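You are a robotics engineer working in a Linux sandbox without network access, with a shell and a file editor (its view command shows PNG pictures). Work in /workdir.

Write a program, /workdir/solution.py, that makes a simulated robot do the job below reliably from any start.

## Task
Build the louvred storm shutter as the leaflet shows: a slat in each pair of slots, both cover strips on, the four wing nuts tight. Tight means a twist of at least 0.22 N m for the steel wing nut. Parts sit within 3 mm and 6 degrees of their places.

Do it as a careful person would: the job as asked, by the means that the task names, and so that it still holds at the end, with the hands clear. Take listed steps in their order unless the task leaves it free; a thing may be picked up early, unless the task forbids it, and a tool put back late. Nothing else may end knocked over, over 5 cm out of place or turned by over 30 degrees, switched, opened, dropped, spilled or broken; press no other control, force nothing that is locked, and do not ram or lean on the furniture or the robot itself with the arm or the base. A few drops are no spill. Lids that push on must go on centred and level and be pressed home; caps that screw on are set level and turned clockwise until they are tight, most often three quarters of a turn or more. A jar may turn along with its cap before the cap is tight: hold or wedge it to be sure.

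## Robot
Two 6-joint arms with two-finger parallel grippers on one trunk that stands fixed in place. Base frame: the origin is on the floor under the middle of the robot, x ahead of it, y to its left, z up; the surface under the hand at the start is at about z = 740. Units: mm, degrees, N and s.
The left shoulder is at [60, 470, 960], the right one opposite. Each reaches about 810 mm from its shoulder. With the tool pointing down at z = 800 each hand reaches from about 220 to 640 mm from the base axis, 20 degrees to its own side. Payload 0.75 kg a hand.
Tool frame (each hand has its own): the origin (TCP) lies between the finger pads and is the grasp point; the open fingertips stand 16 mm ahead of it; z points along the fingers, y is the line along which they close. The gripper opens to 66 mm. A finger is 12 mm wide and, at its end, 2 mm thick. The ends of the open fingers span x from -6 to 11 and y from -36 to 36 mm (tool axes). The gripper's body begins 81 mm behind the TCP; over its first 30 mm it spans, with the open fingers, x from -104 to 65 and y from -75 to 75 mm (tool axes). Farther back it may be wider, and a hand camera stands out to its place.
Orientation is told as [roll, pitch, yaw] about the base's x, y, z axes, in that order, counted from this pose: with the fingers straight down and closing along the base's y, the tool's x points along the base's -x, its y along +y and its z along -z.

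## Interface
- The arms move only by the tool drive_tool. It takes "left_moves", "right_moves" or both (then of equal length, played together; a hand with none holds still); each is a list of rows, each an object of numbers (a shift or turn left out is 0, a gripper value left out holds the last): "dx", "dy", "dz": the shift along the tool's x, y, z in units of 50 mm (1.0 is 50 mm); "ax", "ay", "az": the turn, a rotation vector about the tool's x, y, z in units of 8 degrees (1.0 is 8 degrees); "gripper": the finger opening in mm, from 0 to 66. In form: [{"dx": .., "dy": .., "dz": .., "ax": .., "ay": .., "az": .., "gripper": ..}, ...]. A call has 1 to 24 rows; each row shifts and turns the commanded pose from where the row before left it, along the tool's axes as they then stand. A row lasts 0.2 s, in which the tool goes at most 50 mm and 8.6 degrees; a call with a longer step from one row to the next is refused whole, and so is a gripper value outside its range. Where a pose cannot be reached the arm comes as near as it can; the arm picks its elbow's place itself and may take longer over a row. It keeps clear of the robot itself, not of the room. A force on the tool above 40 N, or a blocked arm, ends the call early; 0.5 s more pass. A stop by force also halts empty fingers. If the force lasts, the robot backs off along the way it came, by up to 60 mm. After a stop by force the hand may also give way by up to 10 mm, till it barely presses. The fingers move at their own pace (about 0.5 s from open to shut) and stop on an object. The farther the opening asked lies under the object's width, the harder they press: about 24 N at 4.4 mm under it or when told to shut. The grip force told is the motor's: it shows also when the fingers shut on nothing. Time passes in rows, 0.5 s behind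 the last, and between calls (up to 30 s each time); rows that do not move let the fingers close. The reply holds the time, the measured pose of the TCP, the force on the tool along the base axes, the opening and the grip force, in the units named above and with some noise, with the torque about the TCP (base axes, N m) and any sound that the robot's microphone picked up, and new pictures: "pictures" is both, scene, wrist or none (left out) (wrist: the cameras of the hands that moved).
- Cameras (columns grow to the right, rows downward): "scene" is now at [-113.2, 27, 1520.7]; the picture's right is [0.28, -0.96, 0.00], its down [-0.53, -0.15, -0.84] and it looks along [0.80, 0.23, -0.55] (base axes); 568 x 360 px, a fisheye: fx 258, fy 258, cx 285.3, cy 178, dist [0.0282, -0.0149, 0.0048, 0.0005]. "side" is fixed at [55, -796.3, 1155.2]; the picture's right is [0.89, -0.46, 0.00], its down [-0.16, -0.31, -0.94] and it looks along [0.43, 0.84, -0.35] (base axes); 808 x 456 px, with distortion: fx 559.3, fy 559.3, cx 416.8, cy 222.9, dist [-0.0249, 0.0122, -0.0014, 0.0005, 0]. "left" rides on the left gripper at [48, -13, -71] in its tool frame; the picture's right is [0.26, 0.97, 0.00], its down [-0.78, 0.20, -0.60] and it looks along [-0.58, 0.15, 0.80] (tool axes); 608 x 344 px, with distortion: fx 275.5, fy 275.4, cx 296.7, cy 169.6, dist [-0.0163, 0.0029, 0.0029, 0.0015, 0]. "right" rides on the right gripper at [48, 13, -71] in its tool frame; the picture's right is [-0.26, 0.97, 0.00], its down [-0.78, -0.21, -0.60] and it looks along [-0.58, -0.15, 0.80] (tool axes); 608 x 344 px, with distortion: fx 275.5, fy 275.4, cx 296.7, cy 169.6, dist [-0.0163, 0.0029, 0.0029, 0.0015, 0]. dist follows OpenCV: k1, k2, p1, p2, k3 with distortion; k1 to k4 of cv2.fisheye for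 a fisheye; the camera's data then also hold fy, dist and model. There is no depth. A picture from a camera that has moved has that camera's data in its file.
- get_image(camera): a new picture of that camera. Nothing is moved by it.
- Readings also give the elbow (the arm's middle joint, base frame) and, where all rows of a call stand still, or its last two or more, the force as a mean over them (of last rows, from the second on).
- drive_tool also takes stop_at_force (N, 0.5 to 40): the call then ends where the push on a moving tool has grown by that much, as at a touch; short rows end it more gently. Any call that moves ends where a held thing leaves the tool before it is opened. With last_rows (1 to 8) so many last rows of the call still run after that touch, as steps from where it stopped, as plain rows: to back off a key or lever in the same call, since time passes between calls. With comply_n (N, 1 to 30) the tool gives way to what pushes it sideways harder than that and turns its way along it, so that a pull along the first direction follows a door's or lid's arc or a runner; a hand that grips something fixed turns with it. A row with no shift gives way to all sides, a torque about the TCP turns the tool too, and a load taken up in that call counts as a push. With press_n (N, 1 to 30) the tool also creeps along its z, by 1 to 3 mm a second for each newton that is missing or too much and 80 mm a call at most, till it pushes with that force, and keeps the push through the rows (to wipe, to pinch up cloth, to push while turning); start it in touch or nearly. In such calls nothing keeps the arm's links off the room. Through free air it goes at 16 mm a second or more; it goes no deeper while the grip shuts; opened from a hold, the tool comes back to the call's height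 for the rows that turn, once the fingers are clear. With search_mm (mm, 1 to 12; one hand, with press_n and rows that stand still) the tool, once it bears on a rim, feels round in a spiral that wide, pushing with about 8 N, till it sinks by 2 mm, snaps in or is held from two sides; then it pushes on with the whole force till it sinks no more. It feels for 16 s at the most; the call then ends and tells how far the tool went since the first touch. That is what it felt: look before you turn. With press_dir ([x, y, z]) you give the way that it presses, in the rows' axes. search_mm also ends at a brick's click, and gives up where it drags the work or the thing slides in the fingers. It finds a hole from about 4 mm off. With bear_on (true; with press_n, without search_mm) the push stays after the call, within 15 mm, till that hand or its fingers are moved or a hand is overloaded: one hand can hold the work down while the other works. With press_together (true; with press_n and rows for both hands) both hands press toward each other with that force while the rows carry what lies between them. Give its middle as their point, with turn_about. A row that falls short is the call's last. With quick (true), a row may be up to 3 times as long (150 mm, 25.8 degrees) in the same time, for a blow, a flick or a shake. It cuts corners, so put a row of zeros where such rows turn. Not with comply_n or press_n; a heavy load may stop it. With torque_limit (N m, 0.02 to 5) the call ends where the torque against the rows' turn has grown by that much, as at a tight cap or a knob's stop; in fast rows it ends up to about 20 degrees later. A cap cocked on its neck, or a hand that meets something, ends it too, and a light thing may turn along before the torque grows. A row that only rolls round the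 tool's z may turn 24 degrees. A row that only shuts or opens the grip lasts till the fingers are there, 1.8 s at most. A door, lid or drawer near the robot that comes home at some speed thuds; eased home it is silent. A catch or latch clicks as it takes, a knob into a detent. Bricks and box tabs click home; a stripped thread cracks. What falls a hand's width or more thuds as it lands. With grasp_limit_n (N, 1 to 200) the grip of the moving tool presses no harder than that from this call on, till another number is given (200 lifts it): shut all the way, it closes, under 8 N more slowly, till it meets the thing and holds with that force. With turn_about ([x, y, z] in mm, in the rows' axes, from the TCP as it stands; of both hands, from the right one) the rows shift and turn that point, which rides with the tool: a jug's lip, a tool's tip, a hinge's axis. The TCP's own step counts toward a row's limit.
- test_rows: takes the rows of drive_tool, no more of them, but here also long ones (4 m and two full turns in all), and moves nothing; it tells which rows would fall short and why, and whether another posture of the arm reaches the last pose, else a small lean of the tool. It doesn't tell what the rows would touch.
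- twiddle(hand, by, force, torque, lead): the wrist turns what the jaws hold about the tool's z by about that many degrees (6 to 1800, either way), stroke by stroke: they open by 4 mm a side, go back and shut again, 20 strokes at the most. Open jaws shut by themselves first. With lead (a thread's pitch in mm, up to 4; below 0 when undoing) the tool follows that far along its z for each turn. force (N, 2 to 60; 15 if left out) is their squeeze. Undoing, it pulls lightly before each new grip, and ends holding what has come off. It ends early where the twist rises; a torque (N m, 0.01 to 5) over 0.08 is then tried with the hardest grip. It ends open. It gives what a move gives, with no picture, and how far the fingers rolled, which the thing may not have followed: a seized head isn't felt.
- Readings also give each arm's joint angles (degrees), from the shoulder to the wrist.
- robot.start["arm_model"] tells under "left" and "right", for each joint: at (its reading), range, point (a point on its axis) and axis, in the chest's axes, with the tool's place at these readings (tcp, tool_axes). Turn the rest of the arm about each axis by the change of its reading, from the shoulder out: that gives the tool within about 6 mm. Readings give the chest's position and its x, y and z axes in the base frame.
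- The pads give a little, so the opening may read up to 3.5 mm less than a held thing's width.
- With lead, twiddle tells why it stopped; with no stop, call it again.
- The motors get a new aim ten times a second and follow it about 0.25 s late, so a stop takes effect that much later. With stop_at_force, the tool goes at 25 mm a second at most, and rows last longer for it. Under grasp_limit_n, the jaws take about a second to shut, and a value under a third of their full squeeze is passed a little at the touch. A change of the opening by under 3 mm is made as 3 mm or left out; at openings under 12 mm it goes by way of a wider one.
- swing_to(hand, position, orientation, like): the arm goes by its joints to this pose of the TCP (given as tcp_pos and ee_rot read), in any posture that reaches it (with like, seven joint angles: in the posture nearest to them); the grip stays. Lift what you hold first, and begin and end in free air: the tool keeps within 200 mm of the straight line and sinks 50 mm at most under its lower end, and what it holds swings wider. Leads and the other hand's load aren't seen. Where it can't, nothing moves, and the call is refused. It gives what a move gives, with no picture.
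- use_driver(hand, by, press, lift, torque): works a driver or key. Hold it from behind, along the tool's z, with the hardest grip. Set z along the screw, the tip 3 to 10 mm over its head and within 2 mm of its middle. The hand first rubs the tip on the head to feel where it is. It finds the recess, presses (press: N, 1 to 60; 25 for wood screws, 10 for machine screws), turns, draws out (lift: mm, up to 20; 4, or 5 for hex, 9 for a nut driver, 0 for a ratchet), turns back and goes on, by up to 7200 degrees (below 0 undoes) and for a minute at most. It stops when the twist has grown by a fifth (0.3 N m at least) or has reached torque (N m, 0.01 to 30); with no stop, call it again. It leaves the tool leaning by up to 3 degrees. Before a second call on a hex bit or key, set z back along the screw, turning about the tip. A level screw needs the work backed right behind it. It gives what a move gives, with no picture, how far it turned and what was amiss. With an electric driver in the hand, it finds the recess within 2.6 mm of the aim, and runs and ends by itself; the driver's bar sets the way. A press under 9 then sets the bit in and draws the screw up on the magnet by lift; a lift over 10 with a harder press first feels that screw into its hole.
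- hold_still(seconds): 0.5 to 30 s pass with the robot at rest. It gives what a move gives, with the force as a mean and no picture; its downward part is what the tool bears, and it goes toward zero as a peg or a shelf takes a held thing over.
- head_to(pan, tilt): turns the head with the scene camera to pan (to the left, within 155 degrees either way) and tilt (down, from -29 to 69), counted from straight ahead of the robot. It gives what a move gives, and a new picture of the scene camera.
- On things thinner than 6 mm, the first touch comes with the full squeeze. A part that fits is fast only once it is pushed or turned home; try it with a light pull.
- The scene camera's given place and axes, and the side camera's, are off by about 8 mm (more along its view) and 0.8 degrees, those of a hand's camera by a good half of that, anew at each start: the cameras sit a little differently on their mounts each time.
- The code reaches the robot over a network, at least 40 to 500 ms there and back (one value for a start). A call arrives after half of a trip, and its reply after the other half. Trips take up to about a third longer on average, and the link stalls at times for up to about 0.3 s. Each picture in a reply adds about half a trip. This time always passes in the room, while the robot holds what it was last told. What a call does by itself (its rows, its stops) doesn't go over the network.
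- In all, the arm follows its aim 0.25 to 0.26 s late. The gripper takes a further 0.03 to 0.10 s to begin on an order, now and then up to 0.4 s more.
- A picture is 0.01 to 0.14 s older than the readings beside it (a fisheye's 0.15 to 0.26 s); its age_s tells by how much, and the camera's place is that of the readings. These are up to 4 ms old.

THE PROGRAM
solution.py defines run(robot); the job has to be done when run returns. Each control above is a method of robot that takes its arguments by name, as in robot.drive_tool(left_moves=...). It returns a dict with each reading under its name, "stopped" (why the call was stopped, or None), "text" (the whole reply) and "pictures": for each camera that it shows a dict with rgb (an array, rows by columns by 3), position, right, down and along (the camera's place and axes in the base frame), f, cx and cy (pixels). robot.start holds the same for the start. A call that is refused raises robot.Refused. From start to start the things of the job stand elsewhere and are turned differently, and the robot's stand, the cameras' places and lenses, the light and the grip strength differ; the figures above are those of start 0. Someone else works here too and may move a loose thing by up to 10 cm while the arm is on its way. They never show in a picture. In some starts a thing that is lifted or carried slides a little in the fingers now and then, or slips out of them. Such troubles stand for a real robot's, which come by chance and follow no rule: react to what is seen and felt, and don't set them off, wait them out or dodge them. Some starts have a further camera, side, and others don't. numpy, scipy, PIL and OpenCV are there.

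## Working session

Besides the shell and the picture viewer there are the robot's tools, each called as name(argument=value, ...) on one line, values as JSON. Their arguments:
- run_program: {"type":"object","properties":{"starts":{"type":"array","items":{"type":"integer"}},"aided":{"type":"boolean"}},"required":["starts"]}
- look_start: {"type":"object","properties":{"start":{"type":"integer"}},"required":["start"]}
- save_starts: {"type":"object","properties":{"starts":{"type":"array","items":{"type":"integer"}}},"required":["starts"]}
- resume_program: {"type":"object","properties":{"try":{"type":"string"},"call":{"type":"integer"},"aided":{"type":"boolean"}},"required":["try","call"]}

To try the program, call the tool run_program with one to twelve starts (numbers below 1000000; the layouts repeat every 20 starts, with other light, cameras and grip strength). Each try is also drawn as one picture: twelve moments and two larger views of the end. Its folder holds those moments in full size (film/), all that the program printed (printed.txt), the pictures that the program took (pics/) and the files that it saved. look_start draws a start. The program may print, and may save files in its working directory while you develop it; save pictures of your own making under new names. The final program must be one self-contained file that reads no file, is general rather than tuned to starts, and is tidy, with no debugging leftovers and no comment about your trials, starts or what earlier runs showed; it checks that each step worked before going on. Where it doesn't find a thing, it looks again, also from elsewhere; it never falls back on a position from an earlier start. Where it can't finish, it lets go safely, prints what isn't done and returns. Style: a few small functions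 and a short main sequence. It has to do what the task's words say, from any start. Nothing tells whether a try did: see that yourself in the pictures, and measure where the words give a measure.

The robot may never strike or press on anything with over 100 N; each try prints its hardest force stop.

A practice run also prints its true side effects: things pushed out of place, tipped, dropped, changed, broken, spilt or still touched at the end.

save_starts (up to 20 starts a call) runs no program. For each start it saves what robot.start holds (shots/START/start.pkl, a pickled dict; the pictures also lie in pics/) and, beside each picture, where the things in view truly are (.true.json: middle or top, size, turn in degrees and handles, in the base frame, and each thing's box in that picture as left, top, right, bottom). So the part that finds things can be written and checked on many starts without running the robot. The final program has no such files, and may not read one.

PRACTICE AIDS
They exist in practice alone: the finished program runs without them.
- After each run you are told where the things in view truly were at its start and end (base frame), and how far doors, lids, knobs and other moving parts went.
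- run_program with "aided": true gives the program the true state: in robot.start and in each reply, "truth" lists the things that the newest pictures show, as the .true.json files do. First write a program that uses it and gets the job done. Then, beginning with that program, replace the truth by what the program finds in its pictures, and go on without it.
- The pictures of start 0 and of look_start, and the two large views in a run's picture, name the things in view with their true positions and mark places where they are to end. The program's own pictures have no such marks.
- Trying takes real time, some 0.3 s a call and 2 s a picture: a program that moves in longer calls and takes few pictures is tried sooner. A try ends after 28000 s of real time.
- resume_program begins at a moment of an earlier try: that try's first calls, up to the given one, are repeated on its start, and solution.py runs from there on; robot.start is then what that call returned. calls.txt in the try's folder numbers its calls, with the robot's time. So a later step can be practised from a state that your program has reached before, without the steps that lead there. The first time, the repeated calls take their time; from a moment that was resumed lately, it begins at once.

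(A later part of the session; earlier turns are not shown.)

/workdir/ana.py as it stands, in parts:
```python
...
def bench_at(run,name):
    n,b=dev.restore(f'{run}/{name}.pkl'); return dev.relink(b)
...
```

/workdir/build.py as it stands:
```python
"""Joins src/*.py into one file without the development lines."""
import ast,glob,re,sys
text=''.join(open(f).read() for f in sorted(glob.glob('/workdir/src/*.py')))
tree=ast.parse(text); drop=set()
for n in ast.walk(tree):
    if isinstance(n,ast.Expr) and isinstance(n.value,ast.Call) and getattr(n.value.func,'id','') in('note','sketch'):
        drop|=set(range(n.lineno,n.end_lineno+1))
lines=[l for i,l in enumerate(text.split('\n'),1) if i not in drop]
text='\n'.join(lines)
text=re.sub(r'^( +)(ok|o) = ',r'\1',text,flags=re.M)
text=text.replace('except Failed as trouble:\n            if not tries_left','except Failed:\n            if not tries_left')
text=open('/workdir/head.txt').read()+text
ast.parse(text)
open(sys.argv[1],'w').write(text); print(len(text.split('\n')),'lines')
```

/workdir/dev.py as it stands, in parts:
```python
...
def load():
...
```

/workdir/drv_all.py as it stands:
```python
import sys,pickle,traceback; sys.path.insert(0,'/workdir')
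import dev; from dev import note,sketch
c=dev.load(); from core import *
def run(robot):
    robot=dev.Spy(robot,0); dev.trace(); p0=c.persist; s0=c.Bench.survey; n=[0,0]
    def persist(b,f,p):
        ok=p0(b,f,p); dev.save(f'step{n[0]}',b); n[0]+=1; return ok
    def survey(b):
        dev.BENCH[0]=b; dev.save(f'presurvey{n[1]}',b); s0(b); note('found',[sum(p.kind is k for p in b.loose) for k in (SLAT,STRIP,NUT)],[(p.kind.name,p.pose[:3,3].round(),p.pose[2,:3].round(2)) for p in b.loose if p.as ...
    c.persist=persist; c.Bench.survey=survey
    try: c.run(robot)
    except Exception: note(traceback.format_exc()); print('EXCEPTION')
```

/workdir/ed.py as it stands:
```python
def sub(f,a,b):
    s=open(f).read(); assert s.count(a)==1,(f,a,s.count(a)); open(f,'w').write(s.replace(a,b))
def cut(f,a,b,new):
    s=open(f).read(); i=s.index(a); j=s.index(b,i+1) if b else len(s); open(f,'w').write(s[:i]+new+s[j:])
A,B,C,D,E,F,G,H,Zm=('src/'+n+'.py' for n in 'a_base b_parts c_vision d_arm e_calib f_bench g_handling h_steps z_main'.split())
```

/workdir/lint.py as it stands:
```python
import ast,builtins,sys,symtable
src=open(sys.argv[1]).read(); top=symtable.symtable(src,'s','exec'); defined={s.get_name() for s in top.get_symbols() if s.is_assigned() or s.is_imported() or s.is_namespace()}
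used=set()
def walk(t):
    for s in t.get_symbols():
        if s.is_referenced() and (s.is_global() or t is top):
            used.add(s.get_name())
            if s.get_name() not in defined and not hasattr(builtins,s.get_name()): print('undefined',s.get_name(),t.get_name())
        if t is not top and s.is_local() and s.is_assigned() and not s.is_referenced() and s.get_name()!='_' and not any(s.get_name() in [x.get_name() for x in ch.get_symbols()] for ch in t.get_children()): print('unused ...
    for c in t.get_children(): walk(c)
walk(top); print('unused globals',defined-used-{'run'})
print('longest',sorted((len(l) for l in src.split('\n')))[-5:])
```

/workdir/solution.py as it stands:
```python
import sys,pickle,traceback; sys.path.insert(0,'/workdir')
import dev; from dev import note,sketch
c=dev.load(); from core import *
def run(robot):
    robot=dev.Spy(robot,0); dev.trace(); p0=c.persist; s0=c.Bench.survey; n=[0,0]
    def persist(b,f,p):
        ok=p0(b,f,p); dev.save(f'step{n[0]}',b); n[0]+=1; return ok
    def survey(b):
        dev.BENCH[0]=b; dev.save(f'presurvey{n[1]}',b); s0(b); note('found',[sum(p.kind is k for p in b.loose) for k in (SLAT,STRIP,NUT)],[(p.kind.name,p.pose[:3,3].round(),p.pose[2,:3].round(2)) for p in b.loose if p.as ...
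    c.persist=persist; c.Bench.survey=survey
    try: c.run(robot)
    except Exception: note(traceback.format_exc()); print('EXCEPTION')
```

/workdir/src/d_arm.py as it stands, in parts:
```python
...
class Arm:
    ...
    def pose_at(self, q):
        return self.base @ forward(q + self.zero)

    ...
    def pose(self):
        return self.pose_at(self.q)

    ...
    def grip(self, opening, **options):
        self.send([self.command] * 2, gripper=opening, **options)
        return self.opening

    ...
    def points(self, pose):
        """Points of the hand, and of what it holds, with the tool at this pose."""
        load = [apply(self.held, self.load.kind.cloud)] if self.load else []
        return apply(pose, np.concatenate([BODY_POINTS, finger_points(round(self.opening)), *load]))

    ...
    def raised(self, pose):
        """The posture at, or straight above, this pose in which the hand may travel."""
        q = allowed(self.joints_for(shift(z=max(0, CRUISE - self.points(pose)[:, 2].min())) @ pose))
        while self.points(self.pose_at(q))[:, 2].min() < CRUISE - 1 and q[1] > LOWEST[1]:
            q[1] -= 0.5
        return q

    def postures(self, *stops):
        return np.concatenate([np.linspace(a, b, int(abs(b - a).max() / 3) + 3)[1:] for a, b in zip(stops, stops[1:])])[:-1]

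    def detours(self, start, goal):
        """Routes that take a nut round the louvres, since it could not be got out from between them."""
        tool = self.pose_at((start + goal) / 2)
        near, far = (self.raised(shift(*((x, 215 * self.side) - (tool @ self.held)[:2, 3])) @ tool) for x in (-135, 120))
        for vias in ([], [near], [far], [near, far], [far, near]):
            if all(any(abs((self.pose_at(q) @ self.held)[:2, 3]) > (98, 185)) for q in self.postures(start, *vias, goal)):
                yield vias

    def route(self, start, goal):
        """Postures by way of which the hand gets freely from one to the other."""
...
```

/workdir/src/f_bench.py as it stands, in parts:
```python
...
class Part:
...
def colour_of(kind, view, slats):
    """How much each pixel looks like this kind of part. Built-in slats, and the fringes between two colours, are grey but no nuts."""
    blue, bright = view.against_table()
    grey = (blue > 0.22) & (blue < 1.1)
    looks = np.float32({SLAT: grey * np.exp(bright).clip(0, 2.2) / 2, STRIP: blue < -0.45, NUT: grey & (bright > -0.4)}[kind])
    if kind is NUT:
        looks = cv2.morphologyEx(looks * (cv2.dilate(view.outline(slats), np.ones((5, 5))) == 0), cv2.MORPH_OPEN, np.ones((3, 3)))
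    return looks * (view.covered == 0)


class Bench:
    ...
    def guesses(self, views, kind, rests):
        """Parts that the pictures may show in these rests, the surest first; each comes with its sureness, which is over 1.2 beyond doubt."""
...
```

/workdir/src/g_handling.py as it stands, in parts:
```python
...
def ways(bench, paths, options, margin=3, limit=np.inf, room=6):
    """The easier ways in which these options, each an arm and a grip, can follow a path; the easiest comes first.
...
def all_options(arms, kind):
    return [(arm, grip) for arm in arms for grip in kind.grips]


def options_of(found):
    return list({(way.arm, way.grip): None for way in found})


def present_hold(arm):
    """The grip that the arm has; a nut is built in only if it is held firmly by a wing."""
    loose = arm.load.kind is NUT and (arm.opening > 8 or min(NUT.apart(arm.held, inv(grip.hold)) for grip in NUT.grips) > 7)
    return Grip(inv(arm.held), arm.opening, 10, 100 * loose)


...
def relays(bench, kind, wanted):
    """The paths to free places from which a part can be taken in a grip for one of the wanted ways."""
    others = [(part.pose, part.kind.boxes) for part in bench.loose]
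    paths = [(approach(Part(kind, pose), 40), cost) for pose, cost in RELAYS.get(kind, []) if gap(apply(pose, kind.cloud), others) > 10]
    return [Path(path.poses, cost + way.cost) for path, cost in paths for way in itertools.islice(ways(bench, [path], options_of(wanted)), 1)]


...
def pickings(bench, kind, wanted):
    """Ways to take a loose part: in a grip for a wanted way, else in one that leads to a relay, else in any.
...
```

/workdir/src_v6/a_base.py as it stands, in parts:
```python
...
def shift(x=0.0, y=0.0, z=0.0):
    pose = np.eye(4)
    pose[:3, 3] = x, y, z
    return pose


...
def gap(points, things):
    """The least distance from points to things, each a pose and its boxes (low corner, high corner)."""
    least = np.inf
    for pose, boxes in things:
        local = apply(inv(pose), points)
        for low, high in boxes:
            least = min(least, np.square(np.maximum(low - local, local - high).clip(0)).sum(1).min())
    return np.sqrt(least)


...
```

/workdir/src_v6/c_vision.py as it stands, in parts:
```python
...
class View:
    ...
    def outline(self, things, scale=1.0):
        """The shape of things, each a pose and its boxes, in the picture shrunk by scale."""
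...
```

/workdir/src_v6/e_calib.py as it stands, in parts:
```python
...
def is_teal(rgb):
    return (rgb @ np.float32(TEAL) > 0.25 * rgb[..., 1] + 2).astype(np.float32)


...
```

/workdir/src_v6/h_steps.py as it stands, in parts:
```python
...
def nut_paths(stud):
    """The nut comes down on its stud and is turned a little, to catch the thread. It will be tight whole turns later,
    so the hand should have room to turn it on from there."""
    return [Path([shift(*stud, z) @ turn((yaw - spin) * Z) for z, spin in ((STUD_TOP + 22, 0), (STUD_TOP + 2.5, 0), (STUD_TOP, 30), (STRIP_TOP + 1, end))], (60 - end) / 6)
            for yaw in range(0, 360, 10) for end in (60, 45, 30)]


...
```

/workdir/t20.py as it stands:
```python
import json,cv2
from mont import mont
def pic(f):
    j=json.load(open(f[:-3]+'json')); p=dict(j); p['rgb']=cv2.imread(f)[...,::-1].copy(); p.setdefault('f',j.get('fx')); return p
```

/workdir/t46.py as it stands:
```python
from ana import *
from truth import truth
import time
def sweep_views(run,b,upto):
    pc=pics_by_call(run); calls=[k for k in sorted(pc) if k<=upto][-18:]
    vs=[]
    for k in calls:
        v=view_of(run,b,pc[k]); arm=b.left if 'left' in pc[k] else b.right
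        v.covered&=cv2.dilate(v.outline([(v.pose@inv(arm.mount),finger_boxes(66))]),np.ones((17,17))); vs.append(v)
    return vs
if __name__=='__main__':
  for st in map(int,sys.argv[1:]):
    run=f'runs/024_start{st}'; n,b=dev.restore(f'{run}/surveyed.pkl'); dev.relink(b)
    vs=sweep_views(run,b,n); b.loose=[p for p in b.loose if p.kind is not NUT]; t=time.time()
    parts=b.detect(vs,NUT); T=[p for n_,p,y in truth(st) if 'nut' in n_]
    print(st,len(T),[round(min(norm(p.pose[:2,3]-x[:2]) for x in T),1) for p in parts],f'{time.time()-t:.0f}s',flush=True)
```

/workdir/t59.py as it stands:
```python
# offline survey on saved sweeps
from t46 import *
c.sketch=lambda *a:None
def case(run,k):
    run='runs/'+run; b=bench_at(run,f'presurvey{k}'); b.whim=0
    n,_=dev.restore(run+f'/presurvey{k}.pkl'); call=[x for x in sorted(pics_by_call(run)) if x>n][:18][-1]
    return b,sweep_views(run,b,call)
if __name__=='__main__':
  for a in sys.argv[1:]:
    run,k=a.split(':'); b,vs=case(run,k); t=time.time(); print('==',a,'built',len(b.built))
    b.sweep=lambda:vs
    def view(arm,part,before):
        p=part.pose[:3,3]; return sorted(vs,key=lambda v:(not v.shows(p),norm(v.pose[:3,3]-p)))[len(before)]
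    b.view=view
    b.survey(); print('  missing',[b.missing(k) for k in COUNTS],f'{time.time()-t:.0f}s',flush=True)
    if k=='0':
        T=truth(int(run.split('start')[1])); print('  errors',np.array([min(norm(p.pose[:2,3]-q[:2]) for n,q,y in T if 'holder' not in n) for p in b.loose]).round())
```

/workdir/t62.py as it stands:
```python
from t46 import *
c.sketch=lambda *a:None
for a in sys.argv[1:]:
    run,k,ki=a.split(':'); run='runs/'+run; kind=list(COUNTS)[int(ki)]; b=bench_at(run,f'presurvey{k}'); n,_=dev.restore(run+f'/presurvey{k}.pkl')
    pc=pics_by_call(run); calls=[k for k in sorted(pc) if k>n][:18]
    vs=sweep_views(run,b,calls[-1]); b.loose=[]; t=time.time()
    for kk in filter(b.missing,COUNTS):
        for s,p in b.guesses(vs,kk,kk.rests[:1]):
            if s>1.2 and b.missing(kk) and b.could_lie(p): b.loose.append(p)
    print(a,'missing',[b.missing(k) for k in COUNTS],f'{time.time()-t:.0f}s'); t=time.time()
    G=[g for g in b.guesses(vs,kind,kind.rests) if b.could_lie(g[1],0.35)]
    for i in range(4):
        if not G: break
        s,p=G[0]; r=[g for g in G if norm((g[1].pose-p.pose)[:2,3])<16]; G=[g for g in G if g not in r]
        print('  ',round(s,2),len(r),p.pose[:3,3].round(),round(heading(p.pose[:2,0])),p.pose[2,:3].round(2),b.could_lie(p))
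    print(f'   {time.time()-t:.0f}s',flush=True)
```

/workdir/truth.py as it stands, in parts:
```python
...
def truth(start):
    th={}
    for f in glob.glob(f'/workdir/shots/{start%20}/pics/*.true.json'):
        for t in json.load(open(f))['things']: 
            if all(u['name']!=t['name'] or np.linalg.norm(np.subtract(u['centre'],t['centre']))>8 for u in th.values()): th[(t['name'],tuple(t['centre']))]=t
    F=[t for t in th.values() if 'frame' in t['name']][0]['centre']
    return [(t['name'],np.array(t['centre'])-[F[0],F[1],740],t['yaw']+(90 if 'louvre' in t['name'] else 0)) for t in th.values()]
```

```bash
cd /workdir; sleep 30; pgrep -af "t6[02]"; cat o1.txt o2.txt | tr -d '\0' | grep -av '^$'
```

```text
runs/035_start40
runs/035_start41
runs/035_start42
runs/035_start43
runs/035_start45
runs/035_start46
  weak nut 0.61  [ 258. -363.] d2.5
runs/035_start52
  weak nut 0.97  [ 263. -304.] d1.2
runs/035_start53
runs/035_start54
  weak nut 0.62  [ 276. -362.] d0.7
runs/035_start57
runs/035_start58
runs/035_start59
  weak nut 1.19  [ 110. -495.] d1.2
  weak nut 0.92  [  57. -422.] d1.3
038_start25:1:2 missing [1, 0, 1] 6s
   1.6 3 [ -39. -433.    8.] 86 [ 0.22  0.97 -0.09] True
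   0.82 1 [ -19. -190.   47.] 1 [ 0.16 -0.13  0.98] True
   0.73 2 [108. 128.  52.] -15 [-0.05  0.97 -0.25] True
   0.67 1 [  99. -120.   52.] 163 [-0.    0.99 -0.15] True
   23s
034_start34:4:2 missing [0, 0, 3] 2s
   1.53 3 [ -43. -422.    8.] 176 [ 0.21  0.95 -0.21] True
   0.74 2 [ 276. -355.   13.] 45 [-0.06  0.96 -0.26] True
   0.38 2 [-125. -205.   70.] 161 [ 0.4   0.85 -0.36] True
   0.33 3 [-107. -185.   38.] 16 [-0.1   0.26  0.96] False
   29s
runs/039_start13
runs/039_start14
  weak nut 1.19  [ -65. -490.] d1.7
  none for 1 nut
runs/039_start15
runs/039_start16
runs/039_start17
runs/039_start19
runs/039_start28
runs/039_start29
runs/039_start30
  weak nut 0.61  [ 168. -433.] d1.4
runs/039_start31
  FALSE nut 1.50  [ 129. -435.] d97.9 y71
  none for 1 nut
runs/039_start47
runs/039_start66
  weak nut 0.55  [ 259. -361.] d1.5
```

```bash
cd /workdir; export OMP_NUM_THREADS=1 OPENBLAS_NUM_THREADS=1; python - <<'E'
from ed import *
sub(F,'''        looks = cv2.morphologyEx(looks * (cv2.dilate(view.outline(slats), np.ones((5, 5))) == 0), cv2.MORPH_OPEN, np.ones((3, 3)))
''','''        looks *= cv2.dilate(view.outline(slats), np.ones((5, 5))) == 0
        looks = np.where(cv2.dilate(is_teal(view.rgb), np.ones((9, 9))), cv2.morphologyEx(looks, cv2.MORPH_OPEN, np.ones((3, 3))), looks)
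''')
sub(F,"and the fringes between two colours, are grey","and the fringes of the teal frame, are grey")
E
cat > t68.py <<'E'
from t59 import *
for a in sys.argv[1:]:
    st=int(a.split('start')[1]); b,vs=case(a,0); b.loose=[]; T=[q for n,q,y in truth(st) if 'nut' in n]
    G=b.guesses(vs,NUT,NUT.rests[:1])
    print(a,[(q[:2].round().tolist(),round(max([s for s,p in G if norm(p.pose[:2,3]-q[:2])<8] or [0]),2)) for q in T],'false',[round(s,2) for s,p in G if min(norm(p.pose[:2,3]-q[:2]) for q in T)>15][:3],flush=True)
E
(python t62.py 039_start28:5:2 039_start28:6:2 039_start28:7:2 > o1.txt 2>&1 &); python t68.py 039_start14 039_start30 039_start66 035_start46 035_start52 035_start54 035_start59 034_start34; sleep 45; cat o1.txt
```

```text
039_start14 [([-58.0, -413.0], np.float64(1.56)), ([-66.0, -489.0], np.float64(1.2)), ([38.0, -370.0], np.float64(1.57)), ([275.0, -362.0], np.float64(0.66))] false [np.float64(0.29), np.float64(0.18), np.float64(0.11)]
039_start30 [([168.0, -432.0], np.float64(0.81)), ([-14.0, -432.0], np.float64(1.51)), ([-134.0, -498.0], np.float64(1.6)), ([-57.0, -506.0], np.float64(1.46))] false [np.float64(0.63), np.float64(0.42), np.float64(0.3)]
039_start66 [([15.0, -515.0], np.float64(1.53)), ([106.0, -494.0], np.float64(1.42)), ([-176.0, -95.0], np.float64(1.5)), ([260.0, -361.0], np.float64(0.64))] false [np.float64(0.4), np.float64(0.2), np.float64(0.19)]
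035_start46 [([15.0, -515.0], np.float64(1.58)), ([106.0, -494.0], np.float64(1.47)), ([-176.0, -95.0], np.float64(1.44)), ([260.0, -361.0], np.float64(0.59))] false [np.float64(0.31), np.float64(0.3), np.float64(0.21)]
035_start52 [([10.0, -413.0], np.float64(1.57)), ([-76.0, -489.0], np.float64(1.53)), ([263.0, -303.0], np.float64(0.99)), ([-75.0, -400.0], np.float64(1.6))] false [np.float64(0.4), np.float64(0.29), np.float64(0.17)]
035_start54 [([-58.0, -413.0], np.float64(1.61)), ([-66.0, -489.0], np.float64(1.39)), ([38.0, -370.0], np.float64(1.54)), ([275.0, -362.0], np.float64(0.75))] false [np.float64(0.23), np.float64(0.22), np.float64(0.19)]
035_start59 [([58.0, -422.0], np.float64(1.11)), ([-177.0, -496.0], np.float64(1.48)), ([-25.0, -419.0], np.float64(1.46)), ([111.0, -496.0], np.float64(1.3))] false [np.float64(0.19), np.float64(0.14), np.float64(0.12)]
034_start34 [([-58.0, -413.0], np.float64(1.67)), ([-66.0, -489.0], np.float64(1.38)), ([38.0, -370.0], np.float64(1.62)), ([275.0, -362.0], np.float64(0.66))] false [np.float64(0.29), np.float64(0.27), np.float64(0.23)]
039_start28:5:2 missing [0, 0, 1] 1s
   1.21 2 [ -30. -171.   52.] 133 [ 0.23  0.97 -0.12] True
   0.5 5 [  62. -191.   44.] -7 [ 0.63 -0.12  0.76] True
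   0.34 3 [153. -50.  55.] -82 [-0.4   0.72 -0.57] True
   0.32 1 [138. -32.  69.] -35 [0.02 1.   0.06] True
   21s
039_start28:6:2 missing [0, 0, 1] 1s
   1.1 1 [ -30. -172.   52.] 132 [ 0.21  0.96 -0.16] True
   0.44 4 [-127. -153.   47.] -63 [ 0.25  0.96 -0.16] True
   0.43 3 [-143. -162.   52.] 90 [ 0.24  0.93 -0.29] True
   0.31 1 [  77. -198.   50.] 164 [ 0.17  0.94 -0.3 ] True
   18s
```

```bash
cd /workdir; export OMP_NUM_THREADS=1 OPENBLAS_NUM_THREADS=1; cat > t69.py <<'E'
from ana import *
import time
runs={}
for r in sorted(glob.glob('runs/03[459]_*')):
    if os.path.exists(r+'/step9.pkl'): runs[int(r.split('start')[1])%20]=r
def over(a,qs):
    P=np.array([(a.pose_at(q)@a.held)[:3,3] for q in a.postures(*qs)]); return int((abs(P[:,:2])<(98,185)).all(1).sum()),int(P[:,2].max())
def go(a,p0,p1):
    s,g=a.raised(p0),a.raised(p1); v=a.route(s,g); return f'{len(v)-1}via over/top {over(a,[s,*v])}'
for lay in sorted(runs)[int(sys.argv[1])::2]:
    b=bench_at(runs[lay],'step9'); b.whim=0
    for a in b.arms: a.q=a.rest_posture; a.opening=66
    print('==',lay,runs[lay],len(b.built),[p.pose[:2,3].round().tolist() for p in b.loose],flush=True)
    for stud in STUDS:
        t=time.time(); paths=nut_paths(stud); good=list(ways(b,paths,all_options(b.arms,NUT))); s=f'  {stud} good {good[0].arm.name} {good[0].cost:.1f}:'
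        try:
          for _ in range(4):
            w=next(pickings(b,NUT,good)); a=w.arm; a.load=w.path.part; b.loose.remove(a.load); a.held=inv(w.grip.hold); a.opening=w.grip.width-1; here=w.path.poses[-1]@w.grip.pose
            s+=f' pick {a.name[0]} {a.load.pose[:2,3].round()} c{w.cost:.0f}'
            x=next(ways(b,paths,[(a,present_hold(a))],1.5,good[0].cost+6),None)
            if x:
                s+=' -> stud '+go(a,here,x.path.poses[0]@inv(a.held)); b.built.append(Part(NUT,shift(*stud,STRIP_TOP))); a.load=None; a.opening=66; break
            x=next(ways(b,relays(b,NUT,good),[(a,present_hold(a))],1.5),None)
            if not x: s+=' NO RELAY'; a.load=None; a.opening=66; break
            s+=f' -> relay {x.path.poses[-1][:3,3].round()} '+go(a,here,x.path.poses[0]@inv(a.held))+';'; b.loose.append(Part(NUT,x.path.poses[-1])); a.load=None; a.opening=66
        except Failed as e: s+=f' FAILED {e}'
        print(s.replace('  ',' '),f'{time.time()-t:.0f}s',flush=True)
E
(python t69.py 1 > o1.txt 2>&1 &); python t69.py 0 > o2.txt 2>&1; sleep 15; cat o2.txt o1.txt | sed 's/over\/top //g; s/\.0//g; s/\. / /g; s/\.\]/]/g' | cut -c1-200
```

```text
Still running in the background as job /tmp/bash_jobs.1000/94d1f333f9ee (pid 12151).
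```

```bash
cd /workdir; cat o2.txt o1.txt | sed 's/over\/top //g; s/\.0//g; s/\. / /g; s/\.\]/]/g' | cut -c1-200
```

```text
== 0 runs/035_start40 10 [[15, -510], [64, -391], [-170, -439], [-176, -374]]
 (108, 120) good left 1: pick r [ 15 -510] c0 -> relay [-175 -40  0] 1via (0, 105); pick l [-175 -40] c0 -> stud 2via (0, 119) 49s
 (108, -120) good right 6.8: pick r [-176 -374] c3 -> stud 1via (0, 107) 4s
 (-108, 120) good left 0.3: pick r [ 64 -391] c1 -> relay [-175 -40  0] 1via (0, 104); pick l [-175 -40] c0 -> stud 0via (0, 100) 62s
 (-108, -120) good right 0.5: pick r [-170 -439] c1 -> stud 1via (0, 112) 25s
== 2 runs/035_start42 10 [[-57, -210], [80, -398], [-33, -530], [12, -412]]
 (108, 120) good left 7.5: pick r [ -57 -210] c14 -> relay [-175 -40  0] 1via (0, 101); pick l [-175 -40] c4 -> stud 1via (18, 187) 22s
 (108, -120) good right 3.2: pick r [ 12 -412] c2 -> stud 1via (0, 103) 4s
 (-108, 120) good left 0.5: pick r [ -33 -530] c2 -> stud 0via (19, 99) 18s
 (-108, -120) good right 0.3: pick r [ 80 -398] c1 -> stud 1via (0, 105) 22s
== 5 runs/035_start45 10 [[-143, -390], [202, -487], [31, -496], [-56, -418]]
 (108, 120) good left 2.1: pick r [ 31 -496] c0 -> relay [-175 -40  0] 1via (0, 102); pick l [-175 -40] c2 -> stud 2via (0, 110) 28s
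 (108, -120) good right 0.7: pick r [ -56 -418] c1 -> stud 0via (0, 109) 13s
 (-108, 120) good left 0.3: pick r [ 202 -487] c1 -> stud 1via (8, 170) 26s
 (-108, -120) good right 0.3: pick r [-143 -390] c1 -> stud 1via (0, 106) 23s
== 7 runs/039_start47 10 [[-110, -456], [175, -452], [-43, -474], [62, -457]]
 (108, 120) good left 3: pick r [ 62 -457] c5 -> stud 1via (0, 101) 5s
 (108, -120) good right 0.6: pick r [ -43 -474] c0 -> stud 0via (0, 106) 16s
 (-108, 120) good left 0.4: pick r [-110 -456] c1 -> stud 0via (14, 113) 27s
 (-108, -120) good right 0.3: pick r [ 175 -452] c1 -> stud 1via (0, 120) 19s
== 9 runs/039_start29 9 [[-58, -372], [-93, -422], [17, -381], [102, -478]]
 (108, 120) good left 0.8: pick r [ -58 -372] c0 -> relay [-175 -40  0] 1via (0, 104); pick l [-175 -40] c0 -> stud 2via (0, 116) 49s
 (108, -120) good right 6.8: pick r [ 102 -478] c3 -> stud 1via (0, 101) 4s
 (-108, 120) good left 0.4: pick r [ 17 -381] c0 -> relay [-175 -40  0] 1via (0, 104); pick l [-175 -40] c0 -> stud 0via (0, 101) 61s
 (-108, -120) good right 0.5: pick r [ -93 -422] c1 -> stud 1via (0, 105) 21s
== 11 runs/039_start31 10 [[-22, -528], [129, -434], [33, -454], [-102, -386]]
 (108, 120) good left 3.7: pick r [ -22 -528] c0 -> relay [-175 -40  0] 1via (0, 101); pick l [-175 -40] c3 -> stud 2via (0, 107) 21s
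 (108, -120) good right 1.9: pick r [ 33 -454] c1 -> stud 0via (0, 104) 7s
 (-108, 120) good left 0.4: pick r [ 129 -434] c2 -> stud 0via (15, 99) 22s
 (-108, -120) good right 0.3: pick r [-102 -386] c1 -> stud 1via (0, 102) 23s
== 13 runs/039_start13 10 [[-196, -46], [151, -423], [-190, -347], [159, -113]]
 (108, 120) good left 2.2: pick r [ 159 -113] c17 -> relay [-160 -40  0] 2via (0, 114); pick l [-160 -40] c3 -> stud 2via (0, 112) 27s
 (108, -120) good right 0.7: pick r [ 151 -423] c1 -> stud 0via (0, 100) 12s
 (-108, 120) good left 0.3: pick r [-190 -347] c2 -> stud 0via (33, 105) 25s
 (-108, -120) good right 0.3: pick l [-196 -46] c13 -> relay [-175 -40  0] 0via (0, 99); pick r [-175 -40] c0 -> stud 0via (0, 100) 52s
== 15 runs/039_start15 10 [[70, -517], [-107, -434], [218, -415], [170, -124]]
 (108, 120) good left 1.2: pick r [ 170 -124] c1 -> relay [-108  40  55] 0via (9, 101); pick l [-108  40] c0 -> stud 2via (0, 108) 44s
 (108, -120) good right 0.5: pick r [ 70 -517] c0 -> stud 0via (0, 101) 19s
 (-108, 120) good left 0.3: pick r [ 218 -415] c1 -> stud 0via (34, 100) 29s
 (-108, -120) good right 0.4: pick r [-107 -434] c2 -> stud 1via (0, 106) 21s
== 17 runs/039_start17 10 [[-119, -479], [206, -396], [188, -511], [224, -329]]
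 (108, 120) good left 0.4: pick r [ 188 -511] c1 -> relay [-108 -40  55] 1via (0, 104); pick l [-108 -40] c0 -> stud 0via (23, 100) 65s
 (108, -120) good right 2: pick r [ 206 -396] c1 -> stud 0via (0, 100) 8s
 (-108, 120) good left 0.4: pick r [-119 -479] c1 -> relay [-108 -40  55] 1via (0, 111); pick l [-108 -40] c0 -> stud 0via (3, 103) 67s
 (-108, -120) good right 0.4: pick r [ 224 -329] c2 -> stud 1via (0, 105) 35s
== 19 runs/039_start19 10 [[-177, -496], [-25, -419], [111, -496], [57, -422]]
== 1 runs/035_start41 10 [[-201, -343], [151, -411], [-157, -319], [11, -403]]
 (108, 120) good left 0.5: pick r [ 11 -403] c0 -> relay [-108 -40  55] 1via (0, 107); pick l [-108 -40] c0 -> stud 0via (23, 100) 61s
 (108, -120) good right 3.1: pick r [ 151 -411] c3 -> stud 0via (0, 100) 5s
 (-108, 120) good left 0.4: pick r [-157 -319] c2 -> relay [-108 -40  55] 1via (0, 101); pick l [-108 -40] c0 -> stud 0via (3, 102) 70s
 (-108, -120) good right 0.4: pick r [-201 -343] c17 -> relay [-108  0  55] 1via (0, 101); pick l [-108  0] c0 -> stud 0via (0, 102) 90s
== 3 runs/035_start43 10 [[-108, -421], [-131, -483], [120, -413], [-16, -420]]
 (108, 120) good left 0.7: pick r [ -16 -420] c0 -> relay [-175  0  0] 1via (0, 109); pick l [-175  0] c0 -> stud 2via (0, 112) 42s
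 (108, -120) good right 2.2: pick r [ 120 -413] c2 -> stud 0via (0, 101) 6s
 (-108, 120) good left 0.3: pick r [-108 -421] c1 -> relay [-175  0  0] 1via (0, 118); pick l [-175  0] c0 -> stud 0via (0, 100) 54s
 (-108, -120) good right 0.3: pick r [-131 -483] c1 -> stud 1via (0, 110) 21s
== 6 runs/039_start66 10 [[15, -515], [-176, -95], [105, -494], [260, -362]]
 (108, 120) good left 7: pick r [-176 -95] c1 -> relay [-175  0  0] 0via (0, 101); pick l [-175  0] c4 -> stud 2via (0, 107) 18s
 (108, -120) good right 1: pick r [ 15 -515] c0 -> stud 0via (0, 102) 9s
 (-108, 120) good left 0.5: pick r [ 105 -494] c1 -> stud 0via (47, 99) 23s
 (-108, -120) good right 0.3: pick r [ 260 -362] c21 -> relay [-108 -40  55] 1via (0, 114); pick r [-108 -40] c0 -> stud 0via (0, 100) 64s
== 8 runs/039_start28 10 [[-142, -490], [-151, -413], [-25, -243], [-30, -494]]
 (108, 120) good left 2.2: pick r [ -25 -243] c0 -> relay [-108  40  55] 0via (34, 102); pick l [-108  40] c2 -> stud 2via (0, 107) 28s
 (108, -120) good right 0.7: pick r [ -30 -494] c1 -> stud 0via (0, 107) 12s
 (-108, 120) good left 0.3: pick r [-142 -490] c2 -> stud 0via (15, 119) 26s
 (-108, -120) good right 0.3: pick r [-151 -413] c2 -> stud 1via (0, 109) 23s
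== 10 runs/039_start30 10 [[-134, -498], [-57, -506], [-14, -432]]
 (108, 120) good left 1.7: pick r [ -14 -432] c0 -> relay [-175 -40  0] 1via (0, 102); pick l [-175 -40] c1 -> stud 2via (0, 113) 43s
 (108, -120) good right 3.5: pick r [ -57 -506] c2 -> stud 1via (0, 103) 4s
 (-108, 120) good left 0.3: pick r [-134 -498] c1 -> relay [-175 -40  0] 1via (0, 109); pick l [-175 -40] c1 -> stud 0via (0, 101) 60s
 (-108, -120) good right 0.4: FAILED no wing nut is within reach 20s
== 12 runs/035_start52 10 [[-75, -400], [9, -413], [-76, -490], [263, -303]]
 (108, 120) good left 1.2: pick r [  9 -413] c0 -> relay [-108  0  55] 1via (0, 107); pick l [-108  0] c0 -> stud 2via (0, 109) 47s
 (108, -120) good right 1.2: pick r [ -75 -400] c1 -> stud 0via (0, 114) 10s
 (-108, 120) good left 0.3: pick r [ -76 -490] c2 -> stud 0via (19, 107) 24s
 (-108, -120) good right 0.3: pick r [ 263 -303] c3 -> stud 2via (19, 271) 23s
== 14 runs/039_start14 10 [[38, -370], [-58, -413], [-64, -490], [273, -362]]
 (108, 120) good left 1.8: pick r [ -58 -413] c0 -> relay [-175 -40  0] 1via (0, 103); pick l [-175 -40] c1 -> stud 2via (0, 113) 50s
 (108, -120) good right 3.8: pick r [ -64 -490] c3 -> stud 1via (0, 172) 4s
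 (-108, 120) good left 0.3: pick r [ 38 -370] c0 -> relay [-175 -40  0] 1via (0, 103); pick l [-175 -40] c1 -> stud 0via (0, 101) 70s
 (-108, -120) good right 0.4: pick r [ 273 -362] c19 -> stud 1via (0, 108) 61s
== 16 runs/039_start16 10 [[-139, -262], [240, -401], [-130, -422], [-20, -407]]
```

```bash
cd /workdir; export OMP_NUM_THREADS=1 OPENBLAS_NUM_THREADS=1; pkill -f t69.py; tail -n 9 o2.txt o1.txt | sed 's/over\/top //g; s/\.0//g; s/\. / /g; s/\.\]/]/g' | cut -c1-200 | grep -A5 "== 1[689]"; python - <<'E'
from ed import *
sub(D,'''        near, far = (self.raised(shift(*((x, 215 * self.side) - (tool @ self.held)[:2, 3])) @ tool) for x in (-135, 120))
        for vias in ([], [near], [far], [near, far], [far, near]):
''','''        ring = [self.raised(shift(*((x, y * self.side) - (tool @ self.held)[:2, 3])) @ tool) for x, y in ((-150, 20), (-140, 215), (120, 215))]
        for vias in (list(vias) for count in range(4) for vias in itertools.permutations(ring, count)):
''')
E
cat > t70.py <<'E'
from ana import *
import cProfile,pstats
b=bench_at('runs/035_start41','step9'); 
def f():
    good=list(ways(b,nut_paths((-108,120)),all_options(b.arms,NUT))); print(len(good),len(options_of(good)),len(NUT.grips))
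    w=next(pickings(b,NUT,good)); r=relays(b,NUT,good); print(len(r))
cProfile.run('f()','p.out'); pstats.Stats('p.out').sort_stats('cumtime').print_stats(16)
E
python t70.py | cut -c1-140 | tail -26
```

```text
== 19 runs/039_start19 10 [[-177, -496], [-25, -419], [111, -496], [57, -422]]

==> o1.txt <==
 (108, -120) good right 1.2: pick r [ -75 -400] c1 -> stud 0via (0, 114) 10s
 (-108, 120) good left 0.3: pick r [ -76 -490] c2 -> stud 0via (19, 107) 24s
 (-108, -120) good right 0.3: pick r [ 263 -303] c3 -> stud 2via (19, 271) 23s
--
== 16 runs/039_start16 10 [[-139, -262], [240, -401], [-130, -422], [-20, -407]]
Sat Dec 26 15:28:27 2026    p.out

         61586845 function calls in 100.726 seconds

   Ordered by: cumulative time
   List reduced from 139 to 16 due to restriction <16>

   ncalls  tottime  percall  cumtime  percall filename:lineno(function)
        1    0.000    0.000  100.726  100.726 {built-in method builtins.exec}
        1    0.000    0.000  100.726  100.726 <string>:1(<module>)
        1    0.004    0.004  100.726  100.726 /workdir/t70.py:4(f)
     2724    1.083    0.000  100.482    0.037 /workdir/src/g_handling.py:16(ways)
     7763    0.018    0.000   77.622    0.010 {built-in method builtins.all}
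    24218    0.142    0.000   77.612    0.003 /workdir/src/g_handling.py:28(<genexpr>)
    16455    0.456    0.000   77.470    0.005 /workdir/src/f_bench.py:139(suits)
    60184   26.862    0.000   73.708    0.001 /workdir/src/a_base.py:77(gap)
        2    0.000    0.000   50.128   25.064 /workdir/src/g_handling.py:212(pickings)
        1    0.000    0.000   50.128   50.128 {built-in method builtins.next}
        2    0.006    0.003   37.828   18.914 /workdir/src/g_handling.py:176(relays)
      327    0.072    0.000   31.168    0.095 /workdir/src/g_handling.py:37(options_of)
     1443    0.003    0.000   31.096    0.022 /workdir/src/g_handling.py:220(<genexpr>)
  5688852   23.208    0.000   23.208    0.000 {method 'reduce' of 'numpy.ufunc' objects}
   294747    0.894    0.000   22.418    0.000 /workdir/src/d_arm.py:107(joints_for)
  2592738    1.116    0.000   20.714    0.000 {method 'sum' of 'numpy.ndarray' objects}
```

```bash
cd /workdir; export OMP_NUM_THREADS=1 OPENBLAS_NUM_THREADS=1; python - <<'E'
from ed import *
cut(A,'    least = np.inf\n    for pose, boxes in things:','DOWN =','''    least, columns = np.inf, points.T.copy()
    for pose, boxes in things:
        local = pose[:3, :3].T @ (columns - pose[:3, 3:])
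        low, high = np.array(boxes, float).transpose(1, 0, 2)[..., None]
        least = min(least, np.square(local - np.minimum(np.maximum(local, low), high)).sum(1).min())
    return np.sqrt(least)


''')
sub('t69.py',"for lay in sorted(runs)[int(sys.argv[1])::2]:","for lay in map(int,sys.argv[1:]):")
E
python t70.py | cut -c1-140 | grep -E "seconds|gap|suits|joints_for"; (timeout 500 python t69.py 19 17 13 8 > o1.txt 2>&1 &); timeout 500 python t69.py 16 18 6 12 > o2.txt 2>&1; sleep 15; cat o2.txt o1.txt | sed 's/over\/top //g; s/\.0//g; s/\. / /g; s/\.\]/]/g' | cut -c1-200
```

```text
         26895662 function calls in 44.351 seconds
   294747    0.875    0.000   21.738    0.000 /workdir/src/d_arm.py:107(joints_for)
    16455    0.292    0.000   21.486    0.001 /workdir/src/f_bench.py:139(suits)
    60184   12.676    0.000   18.631    0.000 /workdir/src/a_base.py:77(gap)
== 16 runs/039_start16 10 [[-139, -262], [240, -401], [-130, -422], [-20, -407]]
 (108, 120) good left 1: pick r [ -20 -407] c1 -> relay [-108  40  55] 2via (0, 111); pick l [-108  40] c0 -> stud 2via (0, 107) 25s
 (108, -120) good right 0.4: pick r [ 240 -401] c1 -> stud 0via (0, 100) 10s
 (-108, 120) good left 0.3: pick r [-130 -422] c1 -> stud 2via (0, 123) 14s
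 (-108, -120) good right 0.4: pick r [-139 -262] c17 -> relay [-108  0  55] 1via (0, 100); pick r [-108  0] c0 -> stud 0via (0, 101) 25s
== 18 runs/035_start58 10 [[246, -205], [-94, -395], [-9, -292], [257, -285]]
 (108, 120) good left 0.9: pick r [ -9 -292] c1 -> relay [-108  40  55] 2via (0, 109); pick l [-108  40] c0 -> stud 2via (0, 107) 18s
 (108, -120) good right 0.4: pick r [ -94 -395] c1 -> stud 0via (0, 112) 9s
 (-108, 120) good left 0.3: pick r [ 246 -205] c2 -> stud 3via (0, 112) 13s
 (-108, -120) good right 0.4: pick r [ 257 -285] c16 -> stud 2via (0, 109) 22s
== 6 runs/039_start66 10 [[15, -515], [-176, -95], [105, -494], [260, -362]]
 (108, 120) good left 7: pick r [-176 -95] c1 -> relay [-175  0  0] 0via (0, 101); pick l [-175  0] c4 -> stud 2via (0, 107) 10s
 (108, -120) good right 1: pick r [ 15 -515] c0 -> stud 0via (0, 102) 5s
 (-108, 120) good left 0.5: pick r [ 105 -494] c1 -> stud 2via (0, 107) 11s
 (-108, -120) good right 0.3: pick r [ 260 -362] c21 -> relay [-108 -40  55] 1via (0, 115); pick r [-108 -40] c0 -> stud 0via (0, 100) 25s
== 12 runs/035_start52 10 [[-75, -400], [9, -413], [-76, -490], [263, -303]]
 (108, 120) good left 1.2: pick r [  9 -413] c0 -> relay [-108  0  55] 1via (0, 107); pick l [-108  0] c0 -> stud 2via (0, 110) 16s
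 (108, -120) good right 1.2: pick r [ -75 -400] c1 -> stud 0via (0, 114) 5s
 (-108, 120) good left 0.3: pick r [ -76 -490] c2 -> stud 2via (0, 111) 10s
 (-108, -120) good right 0.3: pick r [ 263 -303] c3 -> stud 1via (18, 218) 10s
== 19 runs/039_start19 10 [[-177, -496], [-25, -419], [111, -496], [57, -422]]
 (108, 120) good left 3.4: pick r [ -25 -419] c0 -> relay [-175 -40  0] 1via (0, 103); pick l [-175 -40] c2 -> stud 2via (0, 111) 23s
 (108, -120) good right 7.6: pick r [-177 -496] c3 -> stud 1via (0, 103) 3s
 (-108, 120) good left 0.3: pick r [ 57 -422] c1 -> relay [-175 -40  0] 1via (0, 102); pick l [-175 -40] c1 -> stud 0via (0, 100) 28s
 (-108, -120) good right 0.5: pick r [ 111 -496] c1 -> stud 1via (0, 102) 9s
== 17 runs/039_start17 10 [[-119, -479], [206, -396], [188, -511], [224, -329]]
 (108, 120) good left 0.4: pick r [ 188 -511] c1 -> relay [-108 -40  55] 1via (0, 104); pick l [-108 -40] c0 -> stud 3via (0, 113) 23s
 (108, -120) good right 2: pick r [ 206 -396] c1 -> stud 0via (0, 100) 5s
 (-108, 120) good left 0.4: pick r [-119 -479] c1 -> relay [-108 -40  55] 1via (0, 111); pick l [-108 -40] c0 -> stud 1via (0, 103) 23s
 (-108, -120) good right 0.4: pick r [ 224 -329] c2 -> stud 1via (0, 105) 14s
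== 13 runs/039_start13 10 [[-196, -46], [151, -423], [-190, -347], [159, -113]]
 (108, 120) good left 2.2: pick r [ 159 -113] c17 -> relay [-160 -40  0] 2via (0, 114); pick l [-160 -40] c3 -> stud 2via (0, 112) 12s
 (108, -120) good right 0.7: pick r [ 151 -423] c1 -> stud 0via (0, 100) 7s
 (-108, 120) good left 0.3: pick r [-190 -347] c2 -> stud 1via (0, 108) 11s
 (-108, -120) good right 0.3: pick l [-196 -46] c13 -> relay [-175 -40  0] 0via (0, 99); pick r [-175 -40] c0 -> stud 0via (0, 100) 19s
== 8 runs/039_start28 10 [[-142, -490], [-151, -413], [-25, -243], [-30, -494]]
 (108, 120) good left 2.2: pick r [ -25 -243] c0 -> relay [-108  40  55] 2via (0, 105); pick l [-108  40] c2 -> stud 2via (0, 107) 12s
 (108, -120) good right 0.7: pick r [ -30 -494] c1 -> stud 0via (0, 107) 6s
 (-108, 120) good left 0.3: pick r [-142 -490] c2 -> stud 2via (0, 125) 11s
 (-108, -120) good right 0.3: pick r [-151 -413] c2 -> stud 1via (0, 109) 9s
```

```bash
cd /workdir; cp -r src src_v7; cp drv_all.py solution.py; python build.py final.py && python lint.py final.py
```

```text
1568 lines
unused local __init__ View
unused local moved View
unused local project View
unused local inside View
unused local shows View
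unused local outline View
unused local against_table View
unused local brown against_table
unused local __init__ Model
unused local visible Model
unused local insight Model
unused local match Model
unused local fit Model
unused local search Model
unused local normals __init__
unused local sight visible
unused local front finger_boxes
unused local low finger_boxes
unused local high finger_boxes
unused local __init__ Arm
unused local read Arm
unused local take_in Arm
unused local pose_at Arm
unused local joints_for Arm
unused local slack Arm
unused local send Arm
unused local follow Arm
unused local line Arm
unused local nudge Arm
unused local miss Arm
unused local settle Arm
unused local grip Arm
unused local open Arm
unused local rest Arm
unused local look Arm
unused local forearm Arm
unused local forearm_points Arm
unused local shape Arm
unused local tall_things Arm
unused local room Arm
unused local raised Arm
unused local postures Arm
unused local route Arm
unused local travel Arm
unused local park Arm
unused local tool detours
unused local sight calibrate
unused local __init__ Grip
unused local __init__ Kind
unused local apart Kind
unused local __init__ Part
unused local up Part
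unused local astray Part
unused local level Part
unused local __init__ Bench
unused local suits Bench
unused local viewpoint Bench
unused local follow_frame Bench
unused local nearer_arm Bench
unused local sweep Bench
unused local could_lie Bench
unused local guesses Bench
unused local missing Bench
unused local inspect Bench
unused local survey Bench
unused local slats guesses
unused local taker takings
unused local others relays
unused local at slat_paths
unused local stages slat_paths
unused local flip slat_paths
unused local yaw strip_paths
unused local yaw nut_paths
unused local pose start_nut
unused local foot arc_for
unused local pinch arc_for
unused globals set()
longest [149, 152, 161, 171, 176]
```

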